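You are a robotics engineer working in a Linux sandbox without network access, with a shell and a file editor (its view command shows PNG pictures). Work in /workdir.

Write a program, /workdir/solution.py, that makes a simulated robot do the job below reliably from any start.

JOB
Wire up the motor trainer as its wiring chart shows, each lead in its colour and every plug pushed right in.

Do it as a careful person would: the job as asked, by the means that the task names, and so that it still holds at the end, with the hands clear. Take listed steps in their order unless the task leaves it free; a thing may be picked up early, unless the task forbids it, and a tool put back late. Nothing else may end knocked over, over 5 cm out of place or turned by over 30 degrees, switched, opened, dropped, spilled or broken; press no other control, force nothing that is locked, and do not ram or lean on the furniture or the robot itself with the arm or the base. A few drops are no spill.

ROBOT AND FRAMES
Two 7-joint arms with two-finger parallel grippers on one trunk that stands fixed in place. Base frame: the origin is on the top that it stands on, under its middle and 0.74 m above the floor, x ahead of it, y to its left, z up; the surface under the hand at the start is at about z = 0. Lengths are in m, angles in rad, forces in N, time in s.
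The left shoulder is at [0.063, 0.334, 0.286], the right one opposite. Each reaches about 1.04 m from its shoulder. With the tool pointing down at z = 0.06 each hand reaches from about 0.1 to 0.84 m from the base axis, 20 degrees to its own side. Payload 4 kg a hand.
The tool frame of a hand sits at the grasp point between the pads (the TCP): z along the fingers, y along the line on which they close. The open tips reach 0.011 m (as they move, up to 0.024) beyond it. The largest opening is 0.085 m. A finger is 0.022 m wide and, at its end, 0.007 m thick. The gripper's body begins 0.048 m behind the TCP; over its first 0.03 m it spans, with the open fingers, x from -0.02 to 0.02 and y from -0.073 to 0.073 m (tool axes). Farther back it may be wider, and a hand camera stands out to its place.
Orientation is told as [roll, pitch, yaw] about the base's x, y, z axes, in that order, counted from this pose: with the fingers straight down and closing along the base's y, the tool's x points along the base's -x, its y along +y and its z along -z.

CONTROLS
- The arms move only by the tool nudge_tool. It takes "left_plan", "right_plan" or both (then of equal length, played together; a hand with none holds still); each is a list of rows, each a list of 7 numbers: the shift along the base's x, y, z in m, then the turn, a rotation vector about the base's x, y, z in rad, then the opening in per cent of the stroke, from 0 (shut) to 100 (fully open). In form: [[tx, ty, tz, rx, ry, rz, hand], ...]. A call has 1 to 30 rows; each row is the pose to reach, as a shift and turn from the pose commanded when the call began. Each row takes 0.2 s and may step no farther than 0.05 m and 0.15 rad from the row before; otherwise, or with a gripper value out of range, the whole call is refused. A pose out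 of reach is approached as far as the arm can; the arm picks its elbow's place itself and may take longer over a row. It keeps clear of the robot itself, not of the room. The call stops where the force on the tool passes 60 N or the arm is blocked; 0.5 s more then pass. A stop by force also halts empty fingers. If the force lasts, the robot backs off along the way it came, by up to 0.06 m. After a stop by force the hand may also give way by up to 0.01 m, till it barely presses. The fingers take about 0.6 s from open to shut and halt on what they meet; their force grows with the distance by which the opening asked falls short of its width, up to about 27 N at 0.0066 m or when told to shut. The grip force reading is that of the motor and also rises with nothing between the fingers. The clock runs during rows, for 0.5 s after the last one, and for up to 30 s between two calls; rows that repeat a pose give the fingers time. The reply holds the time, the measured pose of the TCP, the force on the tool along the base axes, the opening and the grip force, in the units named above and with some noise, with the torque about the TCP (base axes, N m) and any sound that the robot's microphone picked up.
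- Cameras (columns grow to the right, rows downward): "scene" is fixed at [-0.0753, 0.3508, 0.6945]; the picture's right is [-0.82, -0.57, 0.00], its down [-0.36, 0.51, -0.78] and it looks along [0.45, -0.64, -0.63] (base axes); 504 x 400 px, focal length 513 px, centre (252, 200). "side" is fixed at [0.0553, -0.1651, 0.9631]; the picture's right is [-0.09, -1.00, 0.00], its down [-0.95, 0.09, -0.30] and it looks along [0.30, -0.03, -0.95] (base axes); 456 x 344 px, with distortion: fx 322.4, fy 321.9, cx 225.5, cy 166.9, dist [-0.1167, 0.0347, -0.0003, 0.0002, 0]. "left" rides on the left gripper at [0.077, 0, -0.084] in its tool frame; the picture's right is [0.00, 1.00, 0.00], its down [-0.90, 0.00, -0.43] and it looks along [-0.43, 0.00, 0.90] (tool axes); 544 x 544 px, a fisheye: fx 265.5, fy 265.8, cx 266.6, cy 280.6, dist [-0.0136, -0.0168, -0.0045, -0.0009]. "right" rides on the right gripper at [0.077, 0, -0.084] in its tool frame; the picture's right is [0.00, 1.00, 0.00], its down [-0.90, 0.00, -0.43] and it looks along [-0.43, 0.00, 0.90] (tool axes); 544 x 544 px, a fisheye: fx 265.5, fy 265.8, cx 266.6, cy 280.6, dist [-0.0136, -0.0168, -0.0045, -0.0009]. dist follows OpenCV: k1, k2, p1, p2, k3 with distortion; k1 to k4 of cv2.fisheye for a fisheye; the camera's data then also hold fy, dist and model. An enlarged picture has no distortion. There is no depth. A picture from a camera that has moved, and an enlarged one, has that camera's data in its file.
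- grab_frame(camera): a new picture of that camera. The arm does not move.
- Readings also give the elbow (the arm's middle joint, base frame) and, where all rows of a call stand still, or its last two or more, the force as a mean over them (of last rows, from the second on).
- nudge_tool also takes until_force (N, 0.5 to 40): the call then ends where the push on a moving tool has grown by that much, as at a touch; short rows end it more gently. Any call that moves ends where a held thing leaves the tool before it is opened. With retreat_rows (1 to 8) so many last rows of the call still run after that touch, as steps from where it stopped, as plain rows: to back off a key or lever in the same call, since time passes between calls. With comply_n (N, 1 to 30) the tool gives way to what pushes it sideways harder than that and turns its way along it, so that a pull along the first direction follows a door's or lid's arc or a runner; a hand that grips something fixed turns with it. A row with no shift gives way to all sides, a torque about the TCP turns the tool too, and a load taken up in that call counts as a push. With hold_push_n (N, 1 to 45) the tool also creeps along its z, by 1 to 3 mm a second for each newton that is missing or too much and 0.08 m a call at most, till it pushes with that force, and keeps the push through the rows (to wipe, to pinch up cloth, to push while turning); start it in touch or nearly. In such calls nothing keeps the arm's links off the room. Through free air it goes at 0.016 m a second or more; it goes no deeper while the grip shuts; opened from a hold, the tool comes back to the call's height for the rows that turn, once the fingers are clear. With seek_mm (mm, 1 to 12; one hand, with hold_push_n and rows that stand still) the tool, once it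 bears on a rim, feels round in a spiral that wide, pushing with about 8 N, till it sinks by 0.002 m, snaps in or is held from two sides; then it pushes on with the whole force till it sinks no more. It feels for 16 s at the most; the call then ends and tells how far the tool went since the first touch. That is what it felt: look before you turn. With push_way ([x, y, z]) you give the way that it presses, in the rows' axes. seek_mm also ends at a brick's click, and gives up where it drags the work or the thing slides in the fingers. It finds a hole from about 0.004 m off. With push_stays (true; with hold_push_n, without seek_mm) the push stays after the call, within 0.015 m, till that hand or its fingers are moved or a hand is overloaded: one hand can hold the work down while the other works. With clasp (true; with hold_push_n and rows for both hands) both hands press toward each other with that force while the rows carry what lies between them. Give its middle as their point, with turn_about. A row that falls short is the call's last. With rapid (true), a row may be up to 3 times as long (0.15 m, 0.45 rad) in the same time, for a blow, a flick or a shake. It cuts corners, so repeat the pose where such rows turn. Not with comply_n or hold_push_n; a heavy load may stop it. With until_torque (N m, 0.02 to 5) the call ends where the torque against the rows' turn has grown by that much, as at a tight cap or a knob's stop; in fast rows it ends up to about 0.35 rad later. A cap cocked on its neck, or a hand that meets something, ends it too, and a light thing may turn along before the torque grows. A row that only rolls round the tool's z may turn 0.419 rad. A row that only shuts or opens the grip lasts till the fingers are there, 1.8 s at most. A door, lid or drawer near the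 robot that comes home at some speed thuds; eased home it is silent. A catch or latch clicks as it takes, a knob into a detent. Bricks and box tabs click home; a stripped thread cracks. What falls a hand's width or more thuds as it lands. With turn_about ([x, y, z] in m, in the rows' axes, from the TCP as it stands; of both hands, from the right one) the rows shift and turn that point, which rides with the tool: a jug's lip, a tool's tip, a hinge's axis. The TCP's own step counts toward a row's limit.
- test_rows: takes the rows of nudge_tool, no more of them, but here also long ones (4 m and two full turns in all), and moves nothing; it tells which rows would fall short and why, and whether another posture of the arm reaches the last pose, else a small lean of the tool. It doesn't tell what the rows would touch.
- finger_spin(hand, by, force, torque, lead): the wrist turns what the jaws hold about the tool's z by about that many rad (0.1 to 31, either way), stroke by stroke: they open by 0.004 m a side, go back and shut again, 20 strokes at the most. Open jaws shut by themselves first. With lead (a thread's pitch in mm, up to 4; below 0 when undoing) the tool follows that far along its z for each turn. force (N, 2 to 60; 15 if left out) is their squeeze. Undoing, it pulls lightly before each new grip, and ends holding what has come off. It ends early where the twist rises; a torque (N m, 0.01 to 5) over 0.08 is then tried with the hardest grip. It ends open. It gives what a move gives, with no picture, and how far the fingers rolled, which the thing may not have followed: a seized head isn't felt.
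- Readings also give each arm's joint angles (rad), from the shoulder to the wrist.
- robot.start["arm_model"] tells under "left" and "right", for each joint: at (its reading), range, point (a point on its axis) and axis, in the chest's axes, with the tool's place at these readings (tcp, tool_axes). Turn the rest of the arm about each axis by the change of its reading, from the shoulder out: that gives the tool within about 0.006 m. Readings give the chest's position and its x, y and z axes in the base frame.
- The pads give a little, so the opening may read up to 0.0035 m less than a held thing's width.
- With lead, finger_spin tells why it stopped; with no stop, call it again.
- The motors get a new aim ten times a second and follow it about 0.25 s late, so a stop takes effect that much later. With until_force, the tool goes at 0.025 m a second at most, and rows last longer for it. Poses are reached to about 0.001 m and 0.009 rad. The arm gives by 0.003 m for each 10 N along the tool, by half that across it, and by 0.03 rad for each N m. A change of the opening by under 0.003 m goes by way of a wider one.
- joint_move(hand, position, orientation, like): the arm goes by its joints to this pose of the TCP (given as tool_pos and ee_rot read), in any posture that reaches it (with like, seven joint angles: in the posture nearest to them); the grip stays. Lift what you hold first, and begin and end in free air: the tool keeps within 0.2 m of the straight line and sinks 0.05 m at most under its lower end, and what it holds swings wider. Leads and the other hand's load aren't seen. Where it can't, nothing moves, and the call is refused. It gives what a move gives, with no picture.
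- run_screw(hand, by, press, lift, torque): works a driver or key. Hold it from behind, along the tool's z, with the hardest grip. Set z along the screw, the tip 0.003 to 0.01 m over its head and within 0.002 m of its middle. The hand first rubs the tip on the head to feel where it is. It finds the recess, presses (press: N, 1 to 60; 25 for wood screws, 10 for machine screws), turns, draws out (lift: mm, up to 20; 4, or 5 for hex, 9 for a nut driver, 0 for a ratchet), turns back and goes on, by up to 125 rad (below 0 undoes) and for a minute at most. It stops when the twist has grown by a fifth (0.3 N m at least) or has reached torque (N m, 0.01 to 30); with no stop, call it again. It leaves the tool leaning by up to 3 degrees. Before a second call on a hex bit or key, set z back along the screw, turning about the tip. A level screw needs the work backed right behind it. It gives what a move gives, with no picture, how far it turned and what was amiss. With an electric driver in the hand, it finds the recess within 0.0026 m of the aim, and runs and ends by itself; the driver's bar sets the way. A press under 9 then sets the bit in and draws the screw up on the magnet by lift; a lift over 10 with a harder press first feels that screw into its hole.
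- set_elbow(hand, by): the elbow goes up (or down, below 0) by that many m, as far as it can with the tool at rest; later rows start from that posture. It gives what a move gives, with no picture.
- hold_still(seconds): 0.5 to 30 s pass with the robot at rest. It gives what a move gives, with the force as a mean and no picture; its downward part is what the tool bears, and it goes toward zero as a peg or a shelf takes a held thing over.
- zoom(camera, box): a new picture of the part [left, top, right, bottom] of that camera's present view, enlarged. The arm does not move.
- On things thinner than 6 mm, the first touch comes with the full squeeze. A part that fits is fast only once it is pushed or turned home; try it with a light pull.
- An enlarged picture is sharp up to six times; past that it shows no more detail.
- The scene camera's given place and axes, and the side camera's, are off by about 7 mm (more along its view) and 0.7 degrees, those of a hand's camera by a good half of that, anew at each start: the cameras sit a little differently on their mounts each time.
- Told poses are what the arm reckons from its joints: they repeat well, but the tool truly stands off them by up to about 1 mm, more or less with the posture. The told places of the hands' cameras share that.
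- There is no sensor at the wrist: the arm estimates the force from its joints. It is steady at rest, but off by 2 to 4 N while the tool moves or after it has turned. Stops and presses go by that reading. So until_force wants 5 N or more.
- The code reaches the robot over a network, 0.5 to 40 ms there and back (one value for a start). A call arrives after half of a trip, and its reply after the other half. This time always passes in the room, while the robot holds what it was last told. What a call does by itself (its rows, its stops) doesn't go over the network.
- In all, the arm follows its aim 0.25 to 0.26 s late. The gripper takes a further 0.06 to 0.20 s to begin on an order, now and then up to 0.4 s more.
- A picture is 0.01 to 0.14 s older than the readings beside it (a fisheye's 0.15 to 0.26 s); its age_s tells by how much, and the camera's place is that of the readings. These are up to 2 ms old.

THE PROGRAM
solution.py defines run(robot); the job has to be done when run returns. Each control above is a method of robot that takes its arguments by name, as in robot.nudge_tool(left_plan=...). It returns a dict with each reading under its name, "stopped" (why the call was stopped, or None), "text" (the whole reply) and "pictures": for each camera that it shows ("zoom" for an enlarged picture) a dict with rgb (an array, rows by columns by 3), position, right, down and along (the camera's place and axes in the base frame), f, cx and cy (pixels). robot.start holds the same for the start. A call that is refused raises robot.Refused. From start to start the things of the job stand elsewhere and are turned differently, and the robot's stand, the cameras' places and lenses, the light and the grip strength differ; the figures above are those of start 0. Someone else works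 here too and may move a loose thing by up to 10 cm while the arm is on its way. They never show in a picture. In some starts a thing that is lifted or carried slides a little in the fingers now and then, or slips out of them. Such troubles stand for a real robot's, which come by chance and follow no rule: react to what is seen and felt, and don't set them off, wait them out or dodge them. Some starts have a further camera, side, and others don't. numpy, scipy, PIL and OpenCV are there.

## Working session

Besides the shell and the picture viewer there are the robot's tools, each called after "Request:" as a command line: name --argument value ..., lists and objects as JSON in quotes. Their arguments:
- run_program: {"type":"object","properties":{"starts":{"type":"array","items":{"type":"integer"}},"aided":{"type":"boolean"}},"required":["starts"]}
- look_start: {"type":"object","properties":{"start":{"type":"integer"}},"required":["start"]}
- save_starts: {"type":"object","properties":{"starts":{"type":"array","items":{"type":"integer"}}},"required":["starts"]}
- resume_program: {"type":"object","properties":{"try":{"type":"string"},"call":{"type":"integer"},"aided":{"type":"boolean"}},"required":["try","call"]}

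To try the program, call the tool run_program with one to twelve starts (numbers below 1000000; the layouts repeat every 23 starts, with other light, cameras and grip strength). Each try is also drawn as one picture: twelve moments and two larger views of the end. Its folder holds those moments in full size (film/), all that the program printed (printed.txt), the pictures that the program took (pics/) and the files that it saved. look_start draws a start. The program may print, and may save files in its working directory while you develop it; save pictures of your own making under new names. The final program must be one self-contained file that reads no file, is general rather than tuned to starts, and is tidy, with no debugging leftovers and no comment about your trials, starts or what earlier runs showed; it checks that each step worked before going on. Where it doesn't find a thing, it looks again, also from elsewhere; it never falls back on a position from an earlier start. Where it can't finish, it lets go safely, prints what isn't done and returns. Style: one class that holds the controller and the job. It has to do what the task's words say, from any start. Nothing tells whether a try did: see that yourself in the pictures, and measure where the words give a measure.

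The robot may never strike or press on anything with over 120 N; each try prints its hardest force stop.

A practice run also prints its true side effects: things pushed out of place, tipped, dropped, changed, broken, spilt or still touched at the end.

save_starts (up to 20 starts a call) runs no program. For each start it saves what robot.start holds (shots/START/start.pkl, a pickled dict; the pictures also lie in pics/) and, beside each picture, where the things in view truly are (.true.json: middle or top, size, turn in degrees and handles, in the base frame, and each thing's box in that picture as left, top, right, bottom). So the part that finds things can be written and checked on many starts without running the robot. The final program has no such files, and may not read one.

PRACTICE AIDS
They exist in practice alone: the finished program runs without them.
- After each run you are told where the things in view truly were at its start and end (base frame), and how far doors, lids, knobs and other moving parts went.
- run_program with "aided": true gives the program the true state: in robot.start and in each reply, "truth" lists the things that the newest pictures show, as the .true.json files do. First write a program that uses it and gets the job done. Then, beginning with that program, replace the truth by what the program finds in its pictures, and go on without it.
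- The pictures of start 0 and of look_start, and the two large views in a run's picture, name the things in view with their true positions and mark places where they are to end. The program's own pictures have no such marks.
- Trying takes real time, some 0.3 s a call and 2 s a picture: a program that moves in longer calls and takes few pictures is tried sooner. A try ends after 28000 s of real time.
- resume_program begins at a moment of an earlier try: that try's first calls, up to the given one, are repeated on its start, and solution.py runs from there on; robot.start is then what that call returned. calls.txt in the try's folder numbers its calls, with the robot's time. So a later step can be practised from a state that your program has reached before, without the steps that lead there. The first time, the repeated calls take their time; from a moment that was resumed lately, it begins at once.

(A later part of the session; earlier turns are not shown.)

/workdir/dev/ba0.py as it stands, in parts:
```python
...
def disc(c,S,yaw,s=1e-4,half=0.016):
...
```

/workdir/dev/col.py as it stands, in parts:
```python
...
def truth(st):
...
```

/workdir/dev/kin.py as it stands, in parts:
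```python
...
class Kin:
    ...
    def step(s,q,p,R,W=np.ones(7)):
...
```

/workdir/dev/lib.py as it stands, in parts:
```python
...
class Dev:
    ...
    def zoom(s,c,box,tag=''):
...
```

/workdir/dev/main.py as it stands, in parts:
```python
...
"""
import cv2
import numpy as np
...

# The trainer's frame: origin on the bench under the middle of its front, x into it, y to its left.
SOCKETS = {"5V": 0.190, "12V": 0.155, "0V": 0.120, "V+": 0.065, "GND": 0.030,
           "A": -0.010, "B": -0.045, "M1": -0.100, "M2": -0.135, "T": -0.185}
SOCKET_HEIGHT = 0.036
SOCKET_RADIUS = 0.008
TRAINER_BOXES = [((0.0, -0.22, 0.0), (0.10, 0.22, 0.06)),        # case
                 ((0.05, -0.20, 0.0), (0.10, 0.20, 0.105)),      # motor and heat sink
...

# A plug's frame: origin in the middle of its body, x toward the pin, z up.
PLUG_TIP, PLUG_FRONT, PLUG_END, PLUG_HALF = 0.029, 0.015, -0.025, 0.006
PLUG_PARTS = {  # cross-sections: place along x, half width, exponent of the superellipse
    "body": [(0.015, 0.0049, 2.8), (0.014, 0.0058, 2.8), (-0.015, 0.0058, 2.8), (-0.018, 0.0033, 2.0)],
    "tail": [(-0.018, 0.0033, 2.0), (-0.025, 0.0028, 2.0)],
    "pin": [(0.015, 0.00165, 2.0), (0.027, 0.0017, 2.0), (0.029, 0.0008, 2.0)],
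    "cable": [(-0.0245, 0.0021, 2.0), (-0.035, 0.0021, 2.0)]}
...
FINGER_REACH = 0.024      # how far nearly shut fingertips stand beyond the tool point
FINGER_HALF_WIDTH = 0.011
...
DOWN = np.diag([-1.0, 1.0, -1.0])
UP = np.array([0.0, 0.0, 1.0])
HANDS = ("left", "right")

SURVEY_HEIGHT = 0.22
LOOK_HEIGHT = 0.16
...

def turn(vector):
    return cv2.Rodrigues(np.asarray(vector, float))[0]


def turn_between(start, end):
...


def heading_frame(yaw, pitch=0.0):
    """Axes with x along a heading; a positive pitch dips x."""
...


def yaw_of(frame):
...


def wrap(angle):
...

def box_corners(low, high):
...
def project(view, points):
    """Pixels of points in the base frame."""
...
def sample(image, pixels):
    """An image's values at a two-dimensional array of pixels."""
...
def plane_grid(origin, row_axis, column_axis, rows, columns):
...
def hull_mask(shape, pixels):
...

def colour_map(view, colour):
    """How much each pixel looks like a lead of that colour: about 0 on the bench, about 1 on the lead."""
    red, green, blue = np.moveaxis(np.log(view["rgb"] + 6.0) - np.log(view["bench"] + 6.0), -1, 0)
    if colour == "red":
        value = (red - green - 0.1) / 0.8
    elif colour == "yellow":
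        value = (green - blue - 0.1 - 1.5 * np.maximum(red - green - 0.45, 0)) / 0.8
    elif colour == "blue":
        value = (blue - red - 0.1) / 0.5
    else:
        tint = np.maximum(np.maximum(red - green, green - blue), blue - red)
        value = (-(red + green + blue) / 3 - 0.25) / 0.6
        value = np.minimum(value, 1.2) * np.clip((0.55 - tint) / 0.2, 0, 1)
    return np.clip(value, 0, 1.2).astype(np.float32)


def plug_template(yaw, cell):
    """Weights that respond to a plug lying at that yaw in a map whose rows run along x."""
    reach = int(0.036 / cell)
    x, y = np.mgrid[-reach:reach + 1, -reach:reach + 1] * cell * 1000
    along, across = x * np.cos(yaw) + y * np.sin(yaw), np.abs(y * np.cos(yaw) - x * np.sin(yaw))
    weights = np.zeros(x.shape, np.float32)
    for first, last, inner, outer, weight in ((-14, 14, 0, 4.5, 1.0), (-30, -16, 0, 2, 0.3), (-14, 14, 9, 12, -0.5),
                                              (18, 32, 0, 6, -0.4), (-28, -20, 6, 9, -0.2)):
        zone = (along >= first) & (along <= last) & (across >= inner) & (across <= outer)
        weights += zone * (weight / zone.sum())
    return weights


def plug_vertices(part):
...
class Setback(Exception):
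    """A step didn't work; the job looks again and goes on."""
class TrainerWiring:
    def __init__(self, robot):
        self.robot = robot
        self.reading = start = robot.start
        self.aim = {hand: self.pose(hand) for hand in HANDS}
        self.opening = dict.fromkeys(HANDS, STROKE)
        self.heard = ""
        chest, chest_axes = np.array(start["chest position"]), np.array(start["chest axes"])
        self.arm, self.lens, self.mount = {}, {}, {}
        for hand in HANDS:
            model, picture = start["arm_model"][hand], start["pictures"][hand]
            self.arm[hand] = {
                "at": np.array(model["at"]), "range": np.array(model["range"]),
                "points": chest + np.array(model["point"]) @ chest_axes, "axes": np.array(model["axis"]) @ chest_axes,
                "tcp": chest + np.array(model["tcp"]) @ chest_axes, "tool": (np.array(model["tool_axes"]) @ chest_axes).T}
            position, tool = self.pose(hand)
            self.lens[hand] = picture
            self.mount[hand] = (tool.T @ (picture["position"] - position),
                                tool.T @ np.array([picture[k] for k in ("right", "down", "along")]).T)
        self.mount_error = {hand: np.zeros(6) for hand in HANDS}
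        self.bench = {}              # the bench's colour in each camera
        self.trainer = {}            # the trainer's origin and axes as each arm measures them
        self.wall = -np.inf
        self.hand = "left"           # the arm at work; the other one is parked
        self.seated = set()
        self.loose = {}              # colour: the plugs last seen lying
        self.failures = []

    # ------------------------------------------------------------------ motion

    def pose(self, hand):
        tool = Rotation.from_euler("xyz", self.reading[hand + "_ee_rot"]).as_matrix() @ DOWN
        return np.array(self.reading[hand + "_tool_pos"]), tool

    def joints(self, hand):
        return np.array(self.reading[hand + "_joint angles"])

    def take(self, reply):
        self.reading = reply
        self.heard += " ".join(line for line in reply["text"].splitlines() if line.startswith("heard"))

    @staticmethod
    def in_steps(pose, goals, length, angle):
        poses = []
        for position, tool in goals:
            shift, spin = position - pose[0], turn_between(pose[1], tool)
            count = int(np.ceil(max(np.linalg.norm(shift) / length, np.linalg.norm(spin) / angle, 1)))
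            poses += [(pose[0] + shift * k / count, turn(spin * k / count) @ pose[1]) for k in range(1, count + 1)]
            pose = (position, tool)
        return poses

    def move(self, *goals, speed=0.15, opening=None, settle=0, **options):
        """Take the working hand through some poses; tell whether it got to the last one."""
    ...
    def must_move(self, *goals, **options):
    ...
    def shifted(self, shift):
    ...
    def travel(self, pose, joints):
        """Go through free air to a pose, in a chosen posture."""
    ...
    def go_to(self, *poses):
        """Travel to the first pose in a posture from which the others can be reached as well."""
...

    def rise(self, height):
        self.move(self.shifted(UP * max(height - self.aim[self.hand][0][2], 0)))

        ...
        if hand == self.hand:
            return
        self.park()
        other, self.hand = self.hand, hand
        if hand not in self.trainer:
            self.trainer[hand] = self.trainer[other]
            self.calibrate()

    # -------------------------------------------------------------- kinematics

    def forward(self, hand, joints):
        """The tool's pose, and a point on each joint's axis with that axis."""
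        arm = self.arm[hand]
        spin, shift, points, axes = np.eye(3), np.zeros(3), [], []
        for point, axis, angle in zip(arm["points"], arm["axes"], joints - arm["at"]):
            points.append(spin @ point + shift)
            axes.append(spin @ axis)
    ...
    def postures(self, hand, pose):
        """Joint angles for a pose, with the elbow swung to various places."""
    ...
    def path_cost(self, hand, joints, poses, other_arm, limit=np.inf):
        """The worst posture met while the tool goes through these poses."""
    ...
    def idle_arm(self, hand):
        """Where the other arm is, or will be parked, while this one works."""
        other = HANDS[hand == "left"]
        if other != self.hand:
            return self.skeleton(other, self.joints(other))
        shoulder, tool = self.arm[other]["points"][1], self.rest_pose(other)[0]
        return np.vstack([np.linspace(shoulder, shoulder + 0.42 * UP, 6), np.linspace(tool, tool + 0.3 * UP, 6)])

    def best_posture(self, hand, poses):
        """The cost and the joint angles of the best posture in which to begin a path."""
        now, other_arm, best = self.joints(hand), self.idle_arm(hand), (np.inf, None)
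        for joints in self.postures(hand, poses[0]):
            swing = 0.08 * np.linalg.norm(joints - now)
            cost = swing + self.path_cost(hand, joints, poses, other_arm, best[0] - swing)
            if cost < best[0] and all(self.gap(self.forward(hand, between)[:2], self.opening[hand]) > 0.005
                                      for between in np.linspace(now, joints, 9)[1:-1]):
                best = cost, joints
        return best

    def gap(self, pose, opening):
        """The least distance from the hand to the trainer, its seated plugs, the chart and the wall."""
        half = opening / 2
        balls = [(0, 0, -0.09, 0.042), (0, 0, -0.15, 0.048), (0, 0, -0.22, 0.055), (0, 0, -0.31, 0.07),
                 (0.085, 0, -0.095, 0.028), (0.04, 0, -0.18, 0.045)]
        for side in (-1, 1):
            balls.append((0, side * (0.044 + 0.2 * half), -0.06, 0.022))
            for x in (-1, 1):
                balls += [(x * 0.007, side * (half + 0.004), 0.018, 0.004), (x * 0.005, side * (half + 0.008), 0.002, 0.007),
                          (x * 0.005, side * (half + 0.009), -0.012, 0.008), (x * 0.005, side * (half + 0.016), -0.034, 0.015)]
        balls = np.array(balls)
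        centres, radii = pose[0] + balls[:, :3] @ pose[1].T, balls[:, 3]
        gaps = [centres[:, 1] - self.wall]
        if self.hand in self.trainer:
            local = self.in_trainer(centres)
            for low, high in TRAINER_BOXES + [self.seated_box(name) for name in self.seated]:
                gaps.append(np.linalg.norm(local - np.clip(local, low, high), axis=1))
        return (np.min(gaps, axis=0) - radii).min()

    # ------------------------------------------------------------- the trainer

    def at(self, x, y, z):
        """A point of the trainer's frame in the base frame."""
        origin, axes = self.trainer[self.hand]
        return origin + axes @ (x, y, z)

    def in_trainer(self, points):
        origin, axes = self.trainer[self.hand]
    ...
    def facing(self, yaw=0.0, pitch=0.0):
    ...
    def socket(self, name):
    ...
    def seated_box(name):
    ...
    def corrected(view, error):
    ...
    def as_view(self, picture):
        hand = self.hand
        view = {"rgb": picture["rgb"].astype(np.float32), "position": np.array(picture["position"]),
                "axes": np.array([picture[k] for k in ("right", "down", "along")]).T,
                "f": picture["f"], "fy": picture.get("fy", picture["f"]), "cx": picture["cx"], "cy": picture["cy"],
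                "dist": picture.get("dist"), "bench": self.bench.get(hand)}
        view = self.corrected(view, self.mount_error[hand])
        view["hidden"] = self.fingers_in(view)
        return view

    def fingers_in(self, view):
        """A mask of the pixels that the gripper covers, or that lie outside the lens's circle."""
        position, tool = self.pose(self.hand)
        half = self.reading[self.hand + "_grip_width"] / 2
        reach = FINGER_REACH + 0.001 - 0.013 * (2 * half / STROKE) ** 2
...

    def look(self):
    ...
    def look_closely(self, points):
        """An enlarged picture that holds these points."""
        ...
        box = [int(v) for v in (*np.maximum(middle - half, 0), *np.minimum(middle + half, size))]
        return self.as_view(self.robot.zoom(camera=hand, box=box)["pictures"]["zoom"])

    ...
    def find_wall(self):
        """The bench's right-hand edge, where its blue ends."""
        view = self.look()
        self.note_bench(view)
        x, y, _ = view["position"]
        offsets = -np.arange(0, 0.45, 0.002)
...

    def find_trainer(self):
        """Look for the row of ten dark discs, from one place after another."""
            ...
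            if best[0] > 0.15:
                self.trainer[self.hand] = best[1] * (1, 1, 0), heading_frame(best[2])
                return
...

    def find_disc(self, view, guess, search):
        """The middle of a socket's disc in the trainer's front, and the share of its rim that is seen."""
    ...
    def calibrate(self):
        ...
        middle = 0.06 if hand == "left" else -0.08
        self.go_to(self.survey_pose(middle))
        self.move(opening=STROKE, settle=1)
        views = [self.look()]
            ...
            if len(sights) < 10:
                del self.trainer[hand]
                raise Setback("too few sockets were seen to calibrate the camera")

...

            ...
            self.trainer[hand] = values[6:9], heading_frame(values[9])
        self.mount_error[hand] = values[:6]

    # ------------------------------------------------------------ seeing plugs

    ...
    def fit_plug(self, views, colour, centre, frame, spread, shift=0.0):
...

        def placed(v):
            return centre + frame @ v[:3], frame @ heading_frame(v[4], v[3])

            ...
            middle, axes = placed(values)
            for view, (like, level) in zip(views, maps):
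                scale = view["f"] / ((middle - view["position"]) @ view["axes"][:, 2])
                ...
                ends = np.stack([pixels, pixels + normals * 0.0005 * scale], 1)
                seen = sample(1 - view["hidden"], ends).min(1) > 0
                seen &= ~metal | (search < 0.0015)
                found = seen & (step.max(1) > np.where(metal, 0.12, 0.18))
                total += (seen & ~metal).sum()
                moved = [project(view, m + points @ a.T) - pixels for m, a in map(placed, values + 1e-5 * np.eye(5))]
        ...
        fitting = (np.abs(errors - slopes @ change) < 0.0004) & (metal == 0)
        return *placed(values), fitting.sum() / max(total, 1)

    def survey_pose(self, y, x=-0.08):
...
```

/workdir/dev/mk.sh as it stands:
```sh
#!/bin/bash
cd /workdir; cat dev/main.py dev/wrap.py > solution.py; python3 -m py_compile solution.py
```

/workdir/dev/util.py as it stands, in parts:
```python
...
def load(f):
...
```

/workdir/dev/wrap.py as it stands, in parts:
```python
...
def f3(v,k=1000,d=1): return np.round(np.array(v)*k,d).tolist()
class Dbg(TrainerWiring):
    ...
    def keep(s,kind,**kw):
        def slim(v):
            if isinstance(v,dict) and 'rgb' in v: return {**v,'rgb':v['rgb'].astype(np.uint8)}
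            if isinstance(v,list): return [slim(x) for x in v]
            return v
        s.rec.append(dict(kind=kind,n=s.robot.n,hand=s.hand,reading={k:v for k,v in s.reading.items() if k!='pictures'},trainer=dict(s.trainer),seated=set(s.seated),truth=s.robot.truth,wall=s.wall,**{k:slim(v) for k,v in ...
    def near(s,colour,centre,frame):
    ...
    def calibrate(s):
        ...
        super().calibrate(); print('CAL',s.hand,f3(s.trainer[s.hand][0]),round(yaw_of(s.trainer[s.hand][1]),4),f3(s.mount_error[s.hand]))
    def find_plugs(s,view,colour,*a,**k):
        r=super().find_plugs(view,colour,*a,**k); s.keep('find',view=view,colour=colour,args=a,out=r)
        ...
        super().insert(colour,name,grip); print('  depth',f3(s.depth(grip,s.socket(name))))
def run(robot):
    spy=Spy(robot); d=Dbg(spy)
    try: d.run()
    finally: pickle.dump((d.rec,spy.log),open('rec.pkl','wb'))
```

View /workdir/v/a.png

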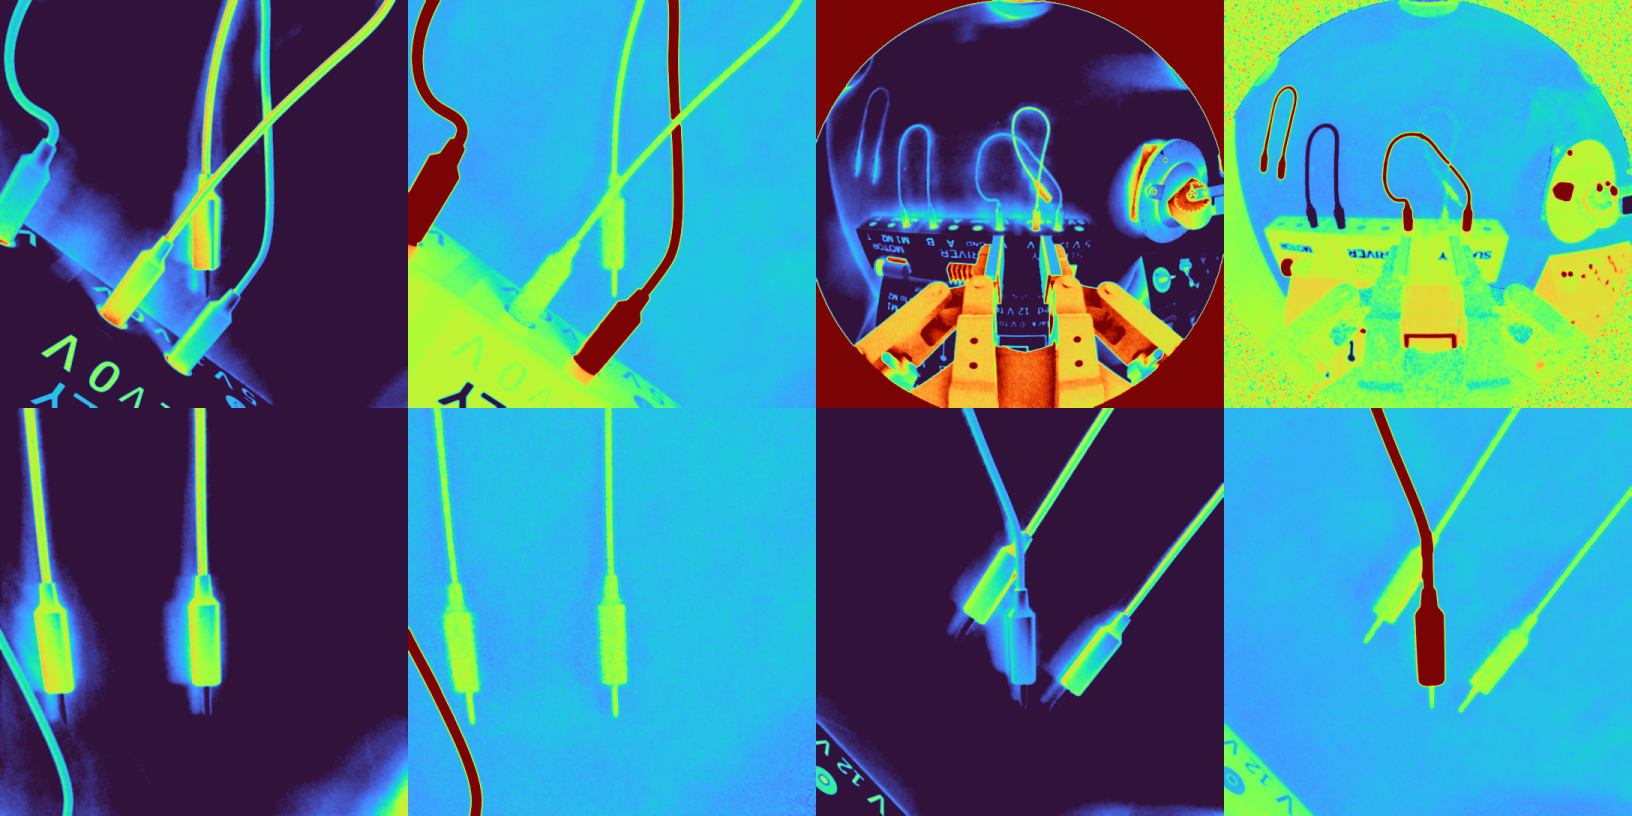

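```bash
cd /workdir && cp dev/main.py dev/main_v1.py && python3 - <<'E'
s=open('dev/main.py').read()
def rep(a,b,cnt=1):
    global s
    assert s.count(a)>=1,a
    s=s.replace(a,b) if cnt==0 else s.replace(a,b,cnt)
def between(a,b,new):
    global s
    i=s.index(a); j=s.index(b,i) if b else len(s)
    s=s[:i]+new+s[j:]

between('import cv2','# The trainer\'s frame','''from collections import namedtuple

import cv2
import numpy as np
from scipy.ndimage import map_coordinates
from scipy.optimize import least_squares
from scipy.spatial.transform import Rotation

# What the wiring chart asks for.
WIRING = {"12V": "red", "V+": "red", "0V": "black", "GND": "black", "B": "blue", "M1": "blue", "A": "yellow", "M2": "yellow"}
COLOURS = ("red", "black", "blue", "yellow")

''')
between('TRAINER_BOXES =',"\n# A plug's frame",'''KEEP_OUT = [((0.0, -0.22, 0.0), (0.10, 0.22, 0.06)),        # the trainer's case
            ((0.05, -0.20, 0.0), (0.10, 0.20, 0.105)),      # its motor and heat sink
            ((0.11, -0.40, 0.0), (0.40, 0.40, 0.10)),       # the chart that leans behind it
            ((0.15, -0.40, 0.0), (0.40, 0.40, 0.18)),
            ((0.19, -0.40, 0.0), (0.40, 0.40, 0.28)),
            ((-0.16, 0.29, 0.0), (0.02, 0.50, 0.06)),       # the training arm beside it
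            ((-0.20, 0.33, 0.0), (-0.02, 0.50, 0.22))]
POST = [((-0.09, -0.055, 0.0), (0.09, 0.055, 0.12)), ((-0.03, -0.03, 0.0), (0.03, 0.03, 1.0))]   # base frame
''')
between('SURVEY_HEIGHT =','\n\ndef turn(','''READY_OPENING = 0.020
SAFE_HEIGHT = 0.14        # of the tool point, above all leads
CARRY_HEIGHT = 0.058      # of a held plug
STAND_OFF = 0.012         # of its pin from the socket, while both are measured
BODY_PLACES = (-0.004, -0.001, -0.007, -0.010, -0.013, -0.016, -0.019)   # where along a plug the fingers may hold it
TAIL_PLACES = (-0.031, -0.039)
MAP_REACH = 90            # a clutter map has 1 mm cells, so many of them to each side of the plug

Plug = namedtuple("Plug", "colour centre frame score")
Way = namedtuple("Way", "cost hand place lean flipped aside path")
''')
between('def colour_map(','def plug_template','''def disc(size):
    return cv2.getStructuringElement(cv2.MORPH_ELLIPSE, (size, size))


def colour_map(tone, colour):
    """How much each pixel looks like a lead of that colour: about 0 on the bench, about 1 on the lead.

    tone: the logarithm of a picture's colours over the bench's colour.
    """
    red, green, blue = np.moveaxis(tone, -1, 0)
    if colour == "red":
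        value = (red - green - 0.1) / 0.8
    elif colour == "yellow":
        value = (green - blue - 0.1 - 1.5 * np.maximum(red - green - 0.45, 0)) / 0.8
    elif colour == "blue":
        value = (blue - red - 0.1) / 0.5
    else:
        warmth = cv2.GaussianBlur(red - blue, (0, 0), 1.2)   # shadows keep the bench's blue, black doesn't
        value = np.clip((-tone.mean(-1) - 0.2) / 0.6, 0, 1.2) * np.clip(warmth / 0.1, 0, 1) * np.clip((0.65 - warmth) / 0.2, 0, 1)
    return np.clip(value, 0, 1.2).astype(np.float32)


def area_round(cells, first, last, half_width):
    """For each cell, the sum over a box that spans rows first to last and so many columns to each side."""
    reach = max(-first, last)
    box = np.zeros((2 * reach + 1, 2 * half_width + 1), np.float32)
    box[reach + first:reach + last + 1] = 1
    return cv2.filter2D(cells, -1, box, borderType=cv2.BORDER_CONSTANT)


''')
between('        self.seated = set()','\n    # ------------------------------------------------------------------ motion','''        self.seated = set()
        self.in_doubt = False        # whether a plug may have left its socket
        self.loose = []              # the plugs last seen lying
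        self.failures = []           # where a plug lay, and the hand and the place along it that were tried
''')
between('    def take(self','    @staticmethod\n    def in_steps','''    def take(self, reply):
        self.reading = reply
        sounds = " ".join(line for line in reply["text"].splitlines() if line.startswith("heard"))
        self.heard += sounds
        self.in_doubt |= "pop" in sounds

''')
between('    def rise(self','    # -------------------------------------------------------------- kinematics','''    def go_to_view(self, eye):
        """Bring the hand's camera to a place above the bench; tell whether it could."""
        best = (np.inf, None, None)
        for extra, yaw, pitch in ((0.0, 0.0, 0.0), (0.15, 0.6, 0.0), (0.15, -0.6, 0.0), (0.3, 0.0, -0.25), (0.4, 1.2, 0.0)):
            tool = self.facing(yaw, pitch) @ DOWN
            pose = eye - tool @ self.mount[self.hand][0], tool
            if extra < best[0] and self.gap(pose, self.opening[self.hand]) > 0.01:
                cost, joints = self.best_posture(self.hand, [pose])
                if cost + extra < best[0]:
                    best = cost + extra, pose, joints
        if best[1] is not None:
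            self.travel(*best[1:])
            self.move(settle=1)
        return best[1] is not None

    def rise(self, height):
        if height > self.aim[self.hand][0][2]:
            self.move(self.shifted(UP * (height - self.aim[self.hand][0][2])))

    def rest_pose(self, hand):
        """High in front of the arm's own shoulder."""
        shoulder = self.arm[hand]["points"][1]
        return np.array([shoulder[0] + 0.28, shoulder[1], 0.66]), heading_frame(0.5, -0.4) @ DOWN

    def park(self):
        self.rise(0.3)
        self.go_to(self.rest_pose(self.hand))

    def use(self, hand):
        """Make this the working hand."""
        if hand != self.hand:
            self.park()
            self.hand = hand

''')
rep('np.linspace(shoulder, shoulder + 0.42 * UP, 6), np.linspace(tool, tool + 0.3 * UP, 6)','np.linspace(shoulder, shoulder + 0.42 * UP, 6), np.linspace(tool, tool + 0.2 * UP, 6)')
between('    def best_posture','    def gap(','''    def best_posture(self, hand, poses):
        """The cost and the joint angles of the best posture in which to begin a path."""
        now, other_arm, best = self.joints(hand), self.idle_arm(hand), (np.inf, None)
        for joints in self.postures(hand, poses[0]):
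            swing = 0.08 * np.linalg.norm(joints - now)
            cost = swing + self.path_cost(hand, joints, poses, other_arm, best[0] - swing)
            if cost < best[0] and all(self.in_free_air(hand, between) for between in np.linspace(now, joints, 12)[1:-1]):
                best = cost, joints
        return best

    def in_free_air(self, hand, joints):
        position, tool, points, _ = self.forward(hand, joints)
        return (position[2] > 0.09 and points[3, 1] - self.wall > 0.085
                and self.gap((position, tool), self.opening[hand]) > 0.005)

    def is_clear(self, poses, opening):
        """Whether the hand stays off all that is fixed on its way through these poses."""
        return all(self.gap(pose, opening) > 0.0015 for pose in self.in_steps(poses[0], poses, 0.008, 0.2))

''')
between('        gaps = [centres[:, 1] - self.wall]','    # ------------------------------------------------------------- the trainer','''        boxes = [(centres, box) for box in POST]
        if self.trainer:
            local = self.in_trainer(centres)
            boxes += [(local, box) for box in KEEP_OUT + [self.seated_box(name) for name in self.seated]]
        gaps = [np.linalg.norm(points - np.clip(points, *box), axis=1) for points, box in boxes]
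        return (np.min(gaps + [centres[:, 1] - self.wall], axis=0) - radii).min()

''')
rep('"""The least distance from the hand to the trainer, its seated plugs, the chart and the wall."""','"""The least distance from the hand to what is fixed: the trainer, its seated plugs, its neighbours and the wall."""')
between('                "dist": picture.get("dist"), "bench"','    def fingers_in','''                "dist": picture.get("dist")}
        view = self.corrected(view, self.mount_error[hand])
        view["hidden"] = self.fingers_in(view)
        return view

''')
between('        return self.as_view(self.robot.zoom','    def find_trainer','''        view = self.as_view(self.robot.zoom(camera=hand, box=box)["pictures"]["zoom"])
        tone = np.log(view["rgb"] + 6) - np.log(self.bench[hand] + 6)
        on_bench = (np.ptp(cv2.blur(tone, (5, 5)), axis=2) < 0.09) & (view["hidden"] == 0)
        if on_bench.mean() > 0.03:                           # each picture has its own exposure
            tone -= np.median(tone[on_bench], axis=0)
        view["tone"] = tone
        return view

    def seated_in(self, view):
        """A mask of the pixels that the seated plugs cover."""
        mask = np.zeros_like(view["hidden"])
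        for name in self.seated:
            mask |= self.plug_mask(view, self.socket(name) - self.facing()[:, 0] * PLUG_FRONT, self.facing(), 0.001)
        return mask

    @staticmethod
    def plug_mask(view, centre, frame, margin):
        mask = np.zeros_like(view["hidden"])
        for part in PLUG_PARTS:
            mask |= hull_mask(mask.shape, project(view, centre + plug_vertices(part) @ frame.T))
        return cv2.dilate(mask, disc(1 + 2 * round(margin * view["f"] / np.linalg.norm(centre - view["position"]))))

    def note_bench(self, view):
        """Take the bench's colour from the part of it under the camera."""
        spread = np.linspace(-0.09, 0.09, 40)
        pixels = project(view, plane_grid(view["position"] * (1, 1, 0), *np.eye(3)[:2], spread, spread))
        self.bench[self.hand] = np.median(sample(view["rgb"], pixels).reshape(-1, 3), axis=0)

    def find_wall(self):
        """The wall beside the right arm stands where the bench's blue ends."""
        view = self.look()
        x, y = view["position"][0], self.arm["right"]["points"][1, 1]
        offsets = -np.arange(0.04, 0.4, 0.002)
        pixels = project(view, plane_grid(np.array([x, y, 0]), *np.eye(3)[:2], np.linspace(-0.08, 0.12, 60), offsets))
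        strip = np.log(sample(view["rgb"], pixels) + 6)
        blueness = np.median(strip[..., 2] - strip[..., 0], axis=0)
        drop = np.convolve(blueness, np.r_[-np.ones(10), np.ones(10)] / 10, "valid")
        if drop.max() > 0.06:
            self.wall = y + offsets[drop.argmax() + 10]

''')
rep('''            view = self.look()
            self.note_bench(view)
            grey''','''            view = self.look()
            grey''')
rep('self.trainer[self.hand] = best[1] * (1, 1, 0), heading_frame(best[2])','self.trainer = dict.fromkeys(HANDS, (best[1] * (1, 1, 0), heading_frame(best[2])))')
rep('        self.go_to(self.survey_pose(middle))\n','        self.go_to((self.at(-0.08, middle, 0.22), self.facing() @ DOWN))\n')
rep('                del self.trainer[hand]\n','')
rep('''        self.mount_error[hand] = values[:6]
''','''        self.mount_error[hand] = values[:6]
        self.move(opening=READY_OPENING, settle=1)
''')
between('    def find_plugs','        def placed(v)','''    def find_plugs(self, views, xs, ys, wanted):
        """The best matches for lying plugs in a part of the bench (trainer's frame), so many of each colour."""
        forward, side, _ = self.facing().T
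        grid = plane_grid(self.at(0, 0, PLUG_HALF), forward, side, xs, ys)
        cell = xs[1] - xs[0]
        tone = np.zeros(grid.shape, np.float32)
        for view in views:
            pixels = project(view, grid)
            seen = (sample(1 - (view["hidden"] | self.seated_in(view)), pixels) > 0) & (xs < 0)[:, None]
            tone[seen] = sample(cv2.blur(view["tone"], (3, 3)), pixels)[seen]
        not_bench = (np.ptp(cv2.blur(tone, (3, 3)), axis=2) > 0.08).astype(np.uint8)
        bulky = cv2.dilate(cv2.morphologyEx(not_bench, cv2.MORPH_OPEN, disc(int(0.032 / cell))), disc(int(0.012 / cell)))
        yaws = np.arange(-24, 24) * np.pi / 24
        templates = [plug_template(yaw, cell) for yaw in yaws]
        plugs = []
        for colour, count in wanted.items():
            like = np.minimum(colour_map(tone, colour), 1) * (1 - bulky)
            scores = np.array([cv2.filter2D(like, -1, t, borderType=cv2.BORDER_CONSTANT) for t in templates])
            best = scores.max(0)
            for _ in range(count):
                k = np.unravel_index(best.argmax(), best.shape)
                if best[k] < 0.55:
                    break
                plugs.append(Plug(colour, grid[k], self.facing(yaws[scores[:, k[0], k[1]].argmax()]), float(best[k])))
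                local = (grid - grid[k]) @ plugs[-1].frame
                best[(np.abs(local[..., 0]) < 0.036) & (np.abs(local[..., 1]) < 0.009)] = 0
        return plugs

    def fit_plug(self, views, plug, spread, shift=0.0):
        """Fit a plug's silhouette to pictures; the score is the share of its outline that fits.

        spread: how well the given pose is known, along its x, y and z and in pitch and yaw.
        """
        colour, centre, frame, _ = plug
        maps = [(cv2.GaussianBlur(colour_map(view["tone"], colour), (0, 0), 1.2), cv2.GaussianBlur(view["tone"], (0, 0), 1.2),
                 1 - (view["hidden"] | self.seated_in(view))) for view in views]

''')
rep('for view, (like, level) in zip(views, maps):','for view, (like, level, visible) in zip(views, maps):')
rep('seen = sample(1 - view["hidden"], ends).min(1) > 0','seen = sample(visible, ends).min(1) > 0')
rep('total += (seen & ~metal).sum()','total += np.where(seen, 1, 0.2)[~metal].sum()')
between('        return *placed(values), fitting.sum()','\n\ndef run(robot)','''        return Plug(colour, *placed(values), fitting.sum() / total)

    def best_fit(self, views, plug, spread):
        """Like fit_plug, for a plug that may lie some way along its axis from where it is thought to be."""
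        fits = [self.fit_plug(views, plug, spread)]
        if fits[0].score < 0.8:
            fits += [self.fit_plug(views, plug, spread, shift) for shift in (-0.005, 0.005, -0.01, 0.01)]
        return max(fits, key=lambda fit: fit.score)

    def open_sockets(self, colour):
        return [name for name in WIRING if WIRING[name] == colour and name not in self.seated]

    def survey(self):
        """Find the plugs that lie loose; while some are missing, look from elsewhere."""
        wanted = {colour: len(self.open_sockets(colour)) for colour in COLOURS if self.open_sockets(colour)}
        found = {colour: [] for colour in wanted}
        tile = box_corners((-0.28, -0.13, 0), (0.0, 0.13, 0))
        for x, y in ((-0.15, 0.0), (-0.09, 0.13), (-0.09, -0.13), (-0.2, 0.06)):
            if not wanted or not self.go_to_view(self.at(x, y, 0.32)):
                continue
            views = [self.look_closely(self.at(0, y / 2 + offset, 0) + tile @ self.facing().T) for offset in (-0.22, 0.22, 0.0)]
            plugs = self.find_plugs(views, np.arange(-0.34, 0.02, 0.0015), np.arange(-0.42, 0.42, 0.0015), wanted)
            for colour in list(wanted):
                found[colour] = max(found[colour], [plug for plug in plugs if plug.colour == colour],
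                                    key=lambda group: sum(plug.score for plug in group))
                if sum(plug.score > 0.85 for plug in found[colour]) == wanted[colour]:
                    del wanted[colour]
        self.loose = [plug for group in found.values() for plug in group]
        if not self.loose:
            self.in_doubt = True
            raise Setback("no loose plug was seen")

    def examine(self, plug):
        """Measure a lying plug from above and from the side.  Gives it with a map of the clutter round it."""
        x, y, _ = self.in_trainer(plug.centre)
        if not any(self.go_to_view(self.at(min(x, -0.04) + dx, y + dy, 0.25))
                   for dx, dy in ((0, 0), (0, 0.04), (0.04, 0), (0, -0.04), (0.04, 0.06))):
            raise Setback(f"the {plug.colour} plug can't be looked at from above")
        views = [self.look_closely(plug.centre + box_corners((-0.07, -0.07, 0), (0.07, 0.07, 0)))]
        spread = np.arange(-0.07, 0.07, 0.001)
        lying = (0.01, 0.01, 0.002, 0.05, 0.2)
        guesses = self.find_plugs(views, x + spread, y + spread, {plug.colour: 3}) + [plug]
        fits = [self.best_fit(views, guess, lying) for guess in guesses if np.linalg.norm(guess.centre - plug.centre) < 0.025]
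        plug = max(fits, key=lambda fit: fit.score)
        if plug.score < 0.3:
            raise Setback(f"the {plug.colour} plug isn't where it was seen")
        sides = [side * 0.09 * heading_frame(yaw_of(plug.frame))[:, 1] for side in (1, -1)]
        shoulder = self.arm[self.hand]["points"][1]
        sides.sort(key=lambda side: side @ (plug.centre - shoulder) + 2 * max(self.in_trainer(plug.centre + side)[0] + 0.04, 0))
        if any(self.go_to_view(plug.centre + side + 0.22 * UP) for side in sides):
            views.append(self.look_closely(plug.centre + box_corners((-0.04, -0.02, 0), (0.04, 0.02, 0.01)) @ plug.frame.T))
            ray = views[0]["position"] - plug.centre
            guesses = [plug._replace(centre=plug.centre + ray * rise / ray[2]) for rise in (0.0, 0.006, 0.012, 0.02)]
            plug = max((self.fit_plug(views, guess, (0.01, 0.01, 0.005, 0.2, 0.2)) for guess in guesses),
                       key=lambda fit: fit.score)
            if plug.score < 0.3:
                raise Setback(f"the {plug.colour} plug has moved")
        if abs(plug.frame[2, 0]) < 0.04:
            plug = plug._replace(frame=heading_frame(yaw_of(plug.frame)))
        return plug, self.clutter_round(views[0], plug)

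    @staticmethod
    def map_grid(plug):
        spread, level = np.arange(-MAP_REACH, MAP_REACH + 1) * 0.001, heading_frame(yaw_of(plug.frame))
        return plane_grid(plug.centre + PLUG_HALF * UP, level[:, 0], level[:, 1], spread, spread)

    def clutter_round(self, view, plug):
        """A map of the cables and plugs round a plug, seen from above; its rows run along the plug."""
        grid = self.map_grid(plug)
        pixels = project(view, grid)
        along, across = np.mgrid[-MAP_REACH:MAP_REACH + 1, -MAP_REACH:MAP_REACH + 1]
        own = sample(self.plug_mask(view, plug.centre, plug.frame, 0.0015), pixels) > 0
        own |= (along < -25) & (np.abs(across) < 1 - 0.15 * along)
        clutter = np.any([(sample(colour_map(view["tone"], colour), pixels) > 0.6) & ~(own & (colour == plug.colour))
                          for colour in COLOURS], axis=0)
        x, y, _ = np.moveaxis(self.in_trainer(grid), -1, 0)
        for name in self.seated:
            clutter |= (np.abs(y - SOCKETS[name]) < 0.0015) & (x > -0.07) & (WIRING[name] == plug.colour)
        clutter = cv2.morphologyEx((clutter & (x < 0)).astype(np.uint8), cv2.MORPH_OPEN, np.ones((2, 2)))
        return (clutter + 3 * cv2.morphologyEx(clutter, cv2.MORPH_OPEN, disc(9))).astype(np.float32)

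    # ---------------------------------------------------------------- planning

    def grasp_pose(self, plug, place, lean, flipped, least_height=0.002):
        """The tool's pose with the fingertips beside a plug, at a place along it and as low as its underside."""
        tool = heading_frame(yaw_of(plug.frame), lean) @ heading_frame(np.pi * flipped) @ DOWN
        point = plug.centre + plug.frame[:, 0] * place
        tips = max(point[2] - PLUG_HALF - 0.001, self.at(0, 0, least_height + FINGER_HALF_WIDTH * abs(np.sin(lean)))[2])
        return point + tool[:, 2] * ((tips - point[2]) / tool[2, 2] - FINGER_REACH), tool

    @staticmethod
    def backed_off(pose, rise, shift=0.0):
        """A pose drawn back along the fingers until it is so much higher, and shifted."""
        return pose[0] + pose[1][:, 2] * rise / pose[1][2, 2] + shift, pose[1]

    @staticmethod
    def holding(grip, centre, frame):
        """The tool's pose that puts a held plug (its centre and axes in the tool's frame) at a pose."""
        tool = frame @ grip[1].T
        return centre - tool @ grip[0], tool

    def carry_path(self, grip, pose, name):
        """From the bench, over the other leads, to just before a socket."""
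        x, y, _ = self.in_trainer(pose[0] + pose[1] @ grip[0])
        start = np.array([min(x, -0.055), y, CARRY_HEIGHT])
        end = np.array([-PLUG_TIP - STAND_OFF, SOCKETS[name], CARRY_HEIGHT])
        yaw = yaw_of(self.facing().T @ pose[1] @ grip[1])
        path = [(pose[0] + 0.008 * UP, pose[1])]
        path += [self.holding(grip, self.at(*(start + (end - start) * k)), self.facing(yaw * (1 - k)))
                 for k in np.linspace(0, 1, 4)]
        return path + [self.holding(grip, self.at(*end[:2], SOCKET_HEIGHT), self.facing())]

    def aside_path(self, grip, pose, name, share):
        """Along the bench, away from the trainer, and some share of the way round toward facing the socket."""
        start = self.in_trainer(pose[0] + pose[1] @ grip[0])
        end = np.array([np.clip(start[0] - 0.02, -0.13, -0.09),
                        start[1] + share * np.clip(SOCKETS[name] - start[1], -0.04, 0.04), PLUG_HALF])
        yaw = yaw_of(self.facing().T @ pose[1] @ grip[1])
        stages = (((end[0], start[1], start[2] + 0.004), 0), (end + 0.004 * UP, 0.5), (end + 0.004 * UP, 1), (end, 1))
        spins = [(point, heading_frame(-yaw * share * k) @ pose[1]) for point, k in stages]
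        return [(self.at(*point) - tool @ grip[0], tool) for point, tool in spins]

    def best_way(self, plug, name, hands, clutter=None, limit=np.inf):
        """The easiest way to take a plug to a socket, or else to set it aside where it is easier to take."""
        tried = [(hand, place) for centre, hand, place in self.failures if np.linalg.norm(centre - plug.centre) < 0.015]
        crowding = area_round(clutter, -12, 12, 18)[:, MAP_REACH] if clutter is not None else np.zeros(2 * MAP_REACH)
        options = []
        for hand in hands:
            for place in BODY_PLACES + TAIL_PLACES:
                cost = (0.7 * (hand != self.hand) + 60 * abs(place - BODY_PLACES[0])
                        + 0.004 * crowding[MAP_REACH + round(place * 1000)]
                        + sum((h == hand) + 2 * (abs(p - place) < 0.005) for h, p in tried))
                for lean in (0.0, -0.15, -0.3, 0.15):
                    if place in BODY_PLACES:
                        options.append(Way(cost + 3 * abs(lean), hand, place, lean, False, None, None))
                    options += [Way(cost + 3 * abs(lean) + 5 + 0.3 * flipped - share, hand, place, lean, flipped, share, None)
                                for flipped in (False, True) for share in (1.0, 0.5, 0.0)]
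        best, efforts = None, {}
        for way in sorted(options, key=lambda option: option.cost):
            if way.cost >= limit:
                break
            grasp = self.grasp_pose(plug, way.place, way.lean, way.flipped)
            path = [self.backed_off(grasp, SAFE_HEIGHT - grasp[0][2]), grasp]
            kind = way.hand, way.lean, way.flipped, way.aside
            if efforts.get(kind) == np.inf or not self.is_clear(path[::-1], READY_OPENING):
                continue
            grip = grasp[1].T @ (plug.centre - grasp[0]), grasp[1].T @ plug.frame
            if way.aside is None:
                path += self.carry_path(grip, grasp, name)
                path.append(self.holding(grip, self.socket(name) - self.facing()[:, 0] * PLUG_FRONT, self.facing()))
            else:
                path += self.aside_path(grip, grasp, name, way.aside)
            if not self.is_clear(path[3:], 2 * PLUG_HALF):
                continue
            if kind not in efforts:
                efforts[kind] = self.best_posture(way.hand, path)[0]
            if way.cost + efforts[kind] < limit:
                limit = way.cost + efforts[kind]
                best = way._replace(cost=limit, path=path)
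        return best

    def hindrance(self, plug, name):
        """What speaks against taking this plug to this socket next."""
        y, target = self.in_trainer(plug.centre)[1], SOCKETS[name]
        names = self.open_sockets(plug.colour)
        cost = 0.3 * len(names) + 6 * max(0.9 - plug.score, 0) + 2 * abs(y - target)
        for other in self.loose:
            if other is plug:
                continue
            other_x, other_y, _ = self.in_trainer(other.centre)
            cost += 1.5 * np.exp(-((other_y - target) / 0.025) ** 2) * np.clip((other_x + 0.15) / 0.1, 0.2, 1)
            cost += ((other_y - y) * (target - other_y) > 0) * (1.0 if other.colour == plug.colour else 0.3)
            if other.colour == plug.colour:
                on_left = (plug.centre - other.centre) @ (plug.frame[:, 1] + other.frame[:, 1]) > 0
                cost += 4 * (on_left != (target == max(SOCKETS[n] for n in names)))
                cost += 10 * max((abs(target - other_y) - abs(y - other_y)) * -1, 0)
        return cost

    def choose_move(self):
        """The plug, the socket and the hand for the next step."""
        moves = [(self.hindrance(plug, name), plug, name) for plug in self.loose for name in self.open_sockets(plug.colour)]
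        best, limit = None, np.inf
        for cost, plug, name in sorted(moves, key=lambda move: move[0]):
            way = self.best_way(plug, name, HANDS, limit=limit - cost)
            if way:
                best, limit = (plug, name, way), cost + way.cost
        if not best:
            raise Setback("neither arm reaches a loose plug")
        return best

    def choose_landing(self, plug, way, clutter):
        """Where the fingers come down on free bench, as shifts from the grasp: along the plug, and to its side.

        From there they push stray cables aside, so that none is caught between them.
        """
        level, row = heading_frame(yaw_of(plug.frame)), MAP_REACH + round(way.place * 1000)
        under_open, under_shut = area_round(clutter, -13, 13, 19), area_round(clutter, -13, 13, 11)
        options = []
        for along in range(-44, 45, 2):
            cost = 0.5 * abs(along) + 5 * (along != 0)
            options.append((cost + under_open[row + along, MAP_REACH], along, 0))
            options += [(cost + 15 + abs(side) + 0.3 * under_open[row + along, MAP_REACH]
                         + under_shut[row + along, MAP_REACH + side], along, side)
                        for side in (-34, -28, -22, -16, -10, -5, 5, 10, 16, 22, 28, 34)]
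        grasp = way.path[1]
        for _, along, side in sorted(options):
            slide, sweep = level[:, 0] * along / 1000, level[:, 1] * side / 1000
            descent = [self.backed_off(grasp, rise, slide + sweep) for rise in (0.07, 0.014)]
            if (self.is_clear([grasp, self.backed_off(grasp, 0, slide), self.backed_off(grasp, 0.014, slide)], READY_OPENING)
                    and self.is_clear(descent + [self.backed_off(grasp, 0.014, slide)], 0 if side else READY_OPENING)):
                return slide, sweep
        return np.zeros(3), np.zeros(3)

    def choose_exit(self, plug, way, clutter):
        """The shift along the bench that brings a grasped plug out from under cables and seated plugs."""
        x, y, _ = np.moveaxis(self.in_trainer(self.map_grid(plug)), -1, 0)
        fixed = (x > 0.003) & (np.abs(y) < 0.23)
        for name in self.seated:
            fixed |= (np.abs(y - SOCKETS[name]) < PLUG_HALF) & (x > PLUG_END - PLUG_FRONT - 0.004)
        above = area_round(clutter + 10 * fixed.astype(np.float32), round(way.place * 1000) - 8, 31, 9)
        level, grasp = heading_frame(yaw_of(plug.frame)), way.path[1]
        options = [(above[MAP_REACH + along, MAP_REACH + side] + 0.8 * np.hypot(along, side), along, side)
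                   for along in range(-52, 13, 4) for side in range(-32, 33, 4)]
        for _, along, side in sorted(options):
            shift = level @ (along, side, 0) / 1000
            if self.is_clear([grasp, self.backed_off(grasp, 0, shift)], 2 * PLUG_HALF):
                return shift
        return np.zeros(3)

    # ---------------------------------------------------------------- handling

    def feel_down(self, pose):
        """Lower the fingers gently; they may stop just short, on a cable."""
        if not self.move(pose, speed=0.025, until_force=6) and self.pose(self.hand)[0][2] > pose[0][2] + 0.003:
            raise Setback("the fingers met something beside the plug")

    def pick(self, plug, way, clutter):
        """Take hold of a lying plug.  Gives its centre and axes in the tool's frame."""
        slide, sweep = self.choose_landing(plug, way, clutter)
        crowded = area_round(clutter, -13, 13, 18)[:, MAP_REACH]
        rows = MAP_REACH + np.round(1000 * (way.place + np.array([0, slide @ plug.frame[:, 0]]))).astype(int)
        over_cables = crowded[rows].max() > 8 and way.place in BODY_PLACES
        grasp = self.grasp_pose(plug, way.place, way.lean, way.flipped, 0.0042 if over_cables else 0.002)
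        self.go_to(*way.path)
        self.must_move(self.backed_off(grasp, 0.07, slide + sweep), self.backed_off(grasp, 0.045, slide + sweep),
                       opening=0.001 if sweep.any() else READY_OPENING, settle=2)
        if sweep.any():
            self.feel_down(self.backed_off(grasp, 0.0125, slide + sweep))
            self.must_move(self.backed_off(grasp, 0.0125, slide), speed=0.025, until_force=9)
            self.move(opening=READY_OPENING, settle=1)
        self.feel_down(self.backed_off(grasp, 0, slide))
        if slide.any() and not self.move(grasp, speed=0.025, until_force=9):
            if np.linalg.norm(self.pose(self.hand)[0] - grasp[0]) > 0.004:
                raise Setback("the fingers met something on their way along the plug")
        self.move(opening=0.0, settle=1)
        least, most = (0.0105, 0.0138) if way.place in BODY_PLACES else (0.0015, 0.0138)
        if not least < self.reading[self.hand + "_grip_width"] < most:
            self.move(opening=READY_OPENING, settle=1)
            raise Setback(f"the fingers don't hold the {plug.colour} plug alone")
        position, tool = self.pose(self.hand)
        along, across = tool.T @ plug.frame[:, 0] * (1, 0, 1), np.array([0, -1.0 if way.flipped else 1.0, 0])
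        along /= np.linalg.norm(along)
        return tool.T @ (plug.centre - position) * (1, 0, 1), np.c_[along, across, np.cross(along, across)]

    def measure_grip(self, view, colour, grip):
        """The held plug's pose in the tool's frame, as a picture shows it."""
        position, tool = self.pose(self.hand)
        plug = self.best_fit([view], Plug(colour, position + tool @ grip[0], tool @ grip[1], 0), (0.005, 0.0015, 0.0015, 0.08, 0.015))
        if plug.score < 0.3:
            raise Setback(f"the {colour} plug isn't seen as it should lie between the fingers")
        return tool.T @ (plug.centre - position), tool.T @ plug.frame

    def line_up(self, name, grip):
        """Measure the held plug and its socket until the pin stands square before the hole."""
        square = self.facing()
        hole = self.socket(name)
        for _ in range(3):
            if not self.is_clear([self.holding(grip, hole - square[:, 0] * PLUG_FRONT, square)], 2 * PLUG_HALF):
                raise Setback("the plug is held so that the hand would touch the trainer")
            self.must_move(self.holding(grip, hole - square[:, 0] * (PLUG_TIP + STAND_OFF), square), speed=0.05, settle=2)
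            view = self.look_closely(hole + box_corners((-0.075, -0.014, -0.004), (0.004, 0.014, 0.016)) @ square.T)
            before, grip = grip, self.measure_grip(view, WIRING[name], grip)
            seen, share = self.find_disc(view, self.socket(name), 0.004)
            if share > 0.35:
                hole = seen
            if np.linalg.norm(turn_between(before[1], grip[1])) < 0.06 and np.linalg.norm(before[0] - grip[0]) < 0.004:
                break
        return hole, grip

    def depth(self, grip, hole):
        """How far the held plug's pin is in."""
        position, tool = self.pose(self.hand)
        return (position + tool @ (grip[0] + grip[1][:, 0] * PLUG_TIP) - hole) @ self.facing()[:, 0]

    def insert(self, name, grip):
        square, full = self.facing(), PLUG_TIP - PLUG_FRONT
        way = square[:, 0]
        for _ in range(3):
            hole, grip = self.line_up(name, grip)
            self.must_move(self.holding(grip, hole - way * (PLUG_TIP + 0.004), square), speed=0.05, settle=1)
            self.heard = ""
            self.move(self.shifted(way * (0.004 + full + 0.007)), speed=0.015, until_force=16)
            if "snap" not in self.heard:
                if self.depth(grip, hole) < 0.004:
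                    self.move(settle=2, hold_push_n=18, seek_mm=4, push_way=way.tolist())
                else:
                    self.move(self.shifted(way * 0.016), speed=0.015, until_force=24)
            if "snap" in self.heard:
                return
            self.move(self.shifted(-way * (max(self.depth(grip, hole), 0) + STAND_OFF)), speed=0.02)
        self.in_doubt = True
        raise Setback(f"the {WIRING[name]} plug didn't go into {name}")

    def release(self):
        """Ease off the push, open a little and go up."""
        way = self.facing()[:, 0]
        slack = (self.pose(self.hand)[0] - self.aim[self.hand][0]) @ way + 0.001
        if slack < 0:
            self.move(self.shifted(way * slack), speed=0.05)
        self.open_and_rise()

    def open_and_rise(self):
        if self.opening[self.hand] < 2 * PLUG_HALF:
            self.move(opening=READY_OPENING, settle=1)
        pose = self.aim[self.hand]
        if pose[0][2] < SAFE_HEIGHT:
            self.move(self.backed_off(pose, SAFE_HEIGHT - pose[0][2]))

    def let_go(self):
        """Lay down whatever the fingers hold, clear of the trainer, and go up."""
        hand = self.hand
        if self.opening[hand] == 0 and self.reading[hand + "_grip_width"] > 0.002:
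            x, _, z = self.in_trainer(self.pose(hand)[0])
            if z > 0.04:
                self.move(self.shifted(self.facing()[:, 0] * min(-0.1 - x, 0)), speed=0.06)
                self.move(self.shifted(UP * (FINGER_REACH + 0.005 - z)), speed=0.025, until_force=6)
        self.open_and_rise()

    # ----------------------------------------------------------------- the job

    def connect_next(self):
        """Put one more plug into its socket, or set it aside where it can be taken better."""
        self.survey()
        plug, name, way = self.choose_move()
        try:
            self.use(way.hand)
            plug, clutter = self.examine(plug)
            way = self.best_way(plug, name, [self.hand], clutter) or way._replace(path=None)
            if not way.path:
                raise Setback(f"the {self.hand} hand can't take the {plug.colour} plug")
            grip = self.pick(plug, way, clutter)
            if way.aside is not None:
                self.must_move(*self.aside_path(grip, self.aim[self.hand], name, way.aside), speed=0.04)
                self.open_and_rise()
                raise Setback(f"the {plug.colour} plug had to be set aside first")
            out = self.shifted(self.choose_exit(plug, way, clutter) + 0.002 * UP)
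            self.must_move(out, *self.carry_path(grip, out, name), speed=0.07)
            self.insert(name, grip)
        except Setback:
            self.failures.append((plug.centre, way.hand, way.place))
            raise
        self.seated.add(name)
        self.release()
        print(f"the {plug.colour} plug snapped into {name}")

    def press_home(self, name, plug):
        """Take hold of a plug that stands out of its socket and push it in."""
        way = self.facing()[:, 0]
        grasp = self.grasp_pose(plug._replace(frame=self.facing()), BODY_PLACES[2], 0.0, False)
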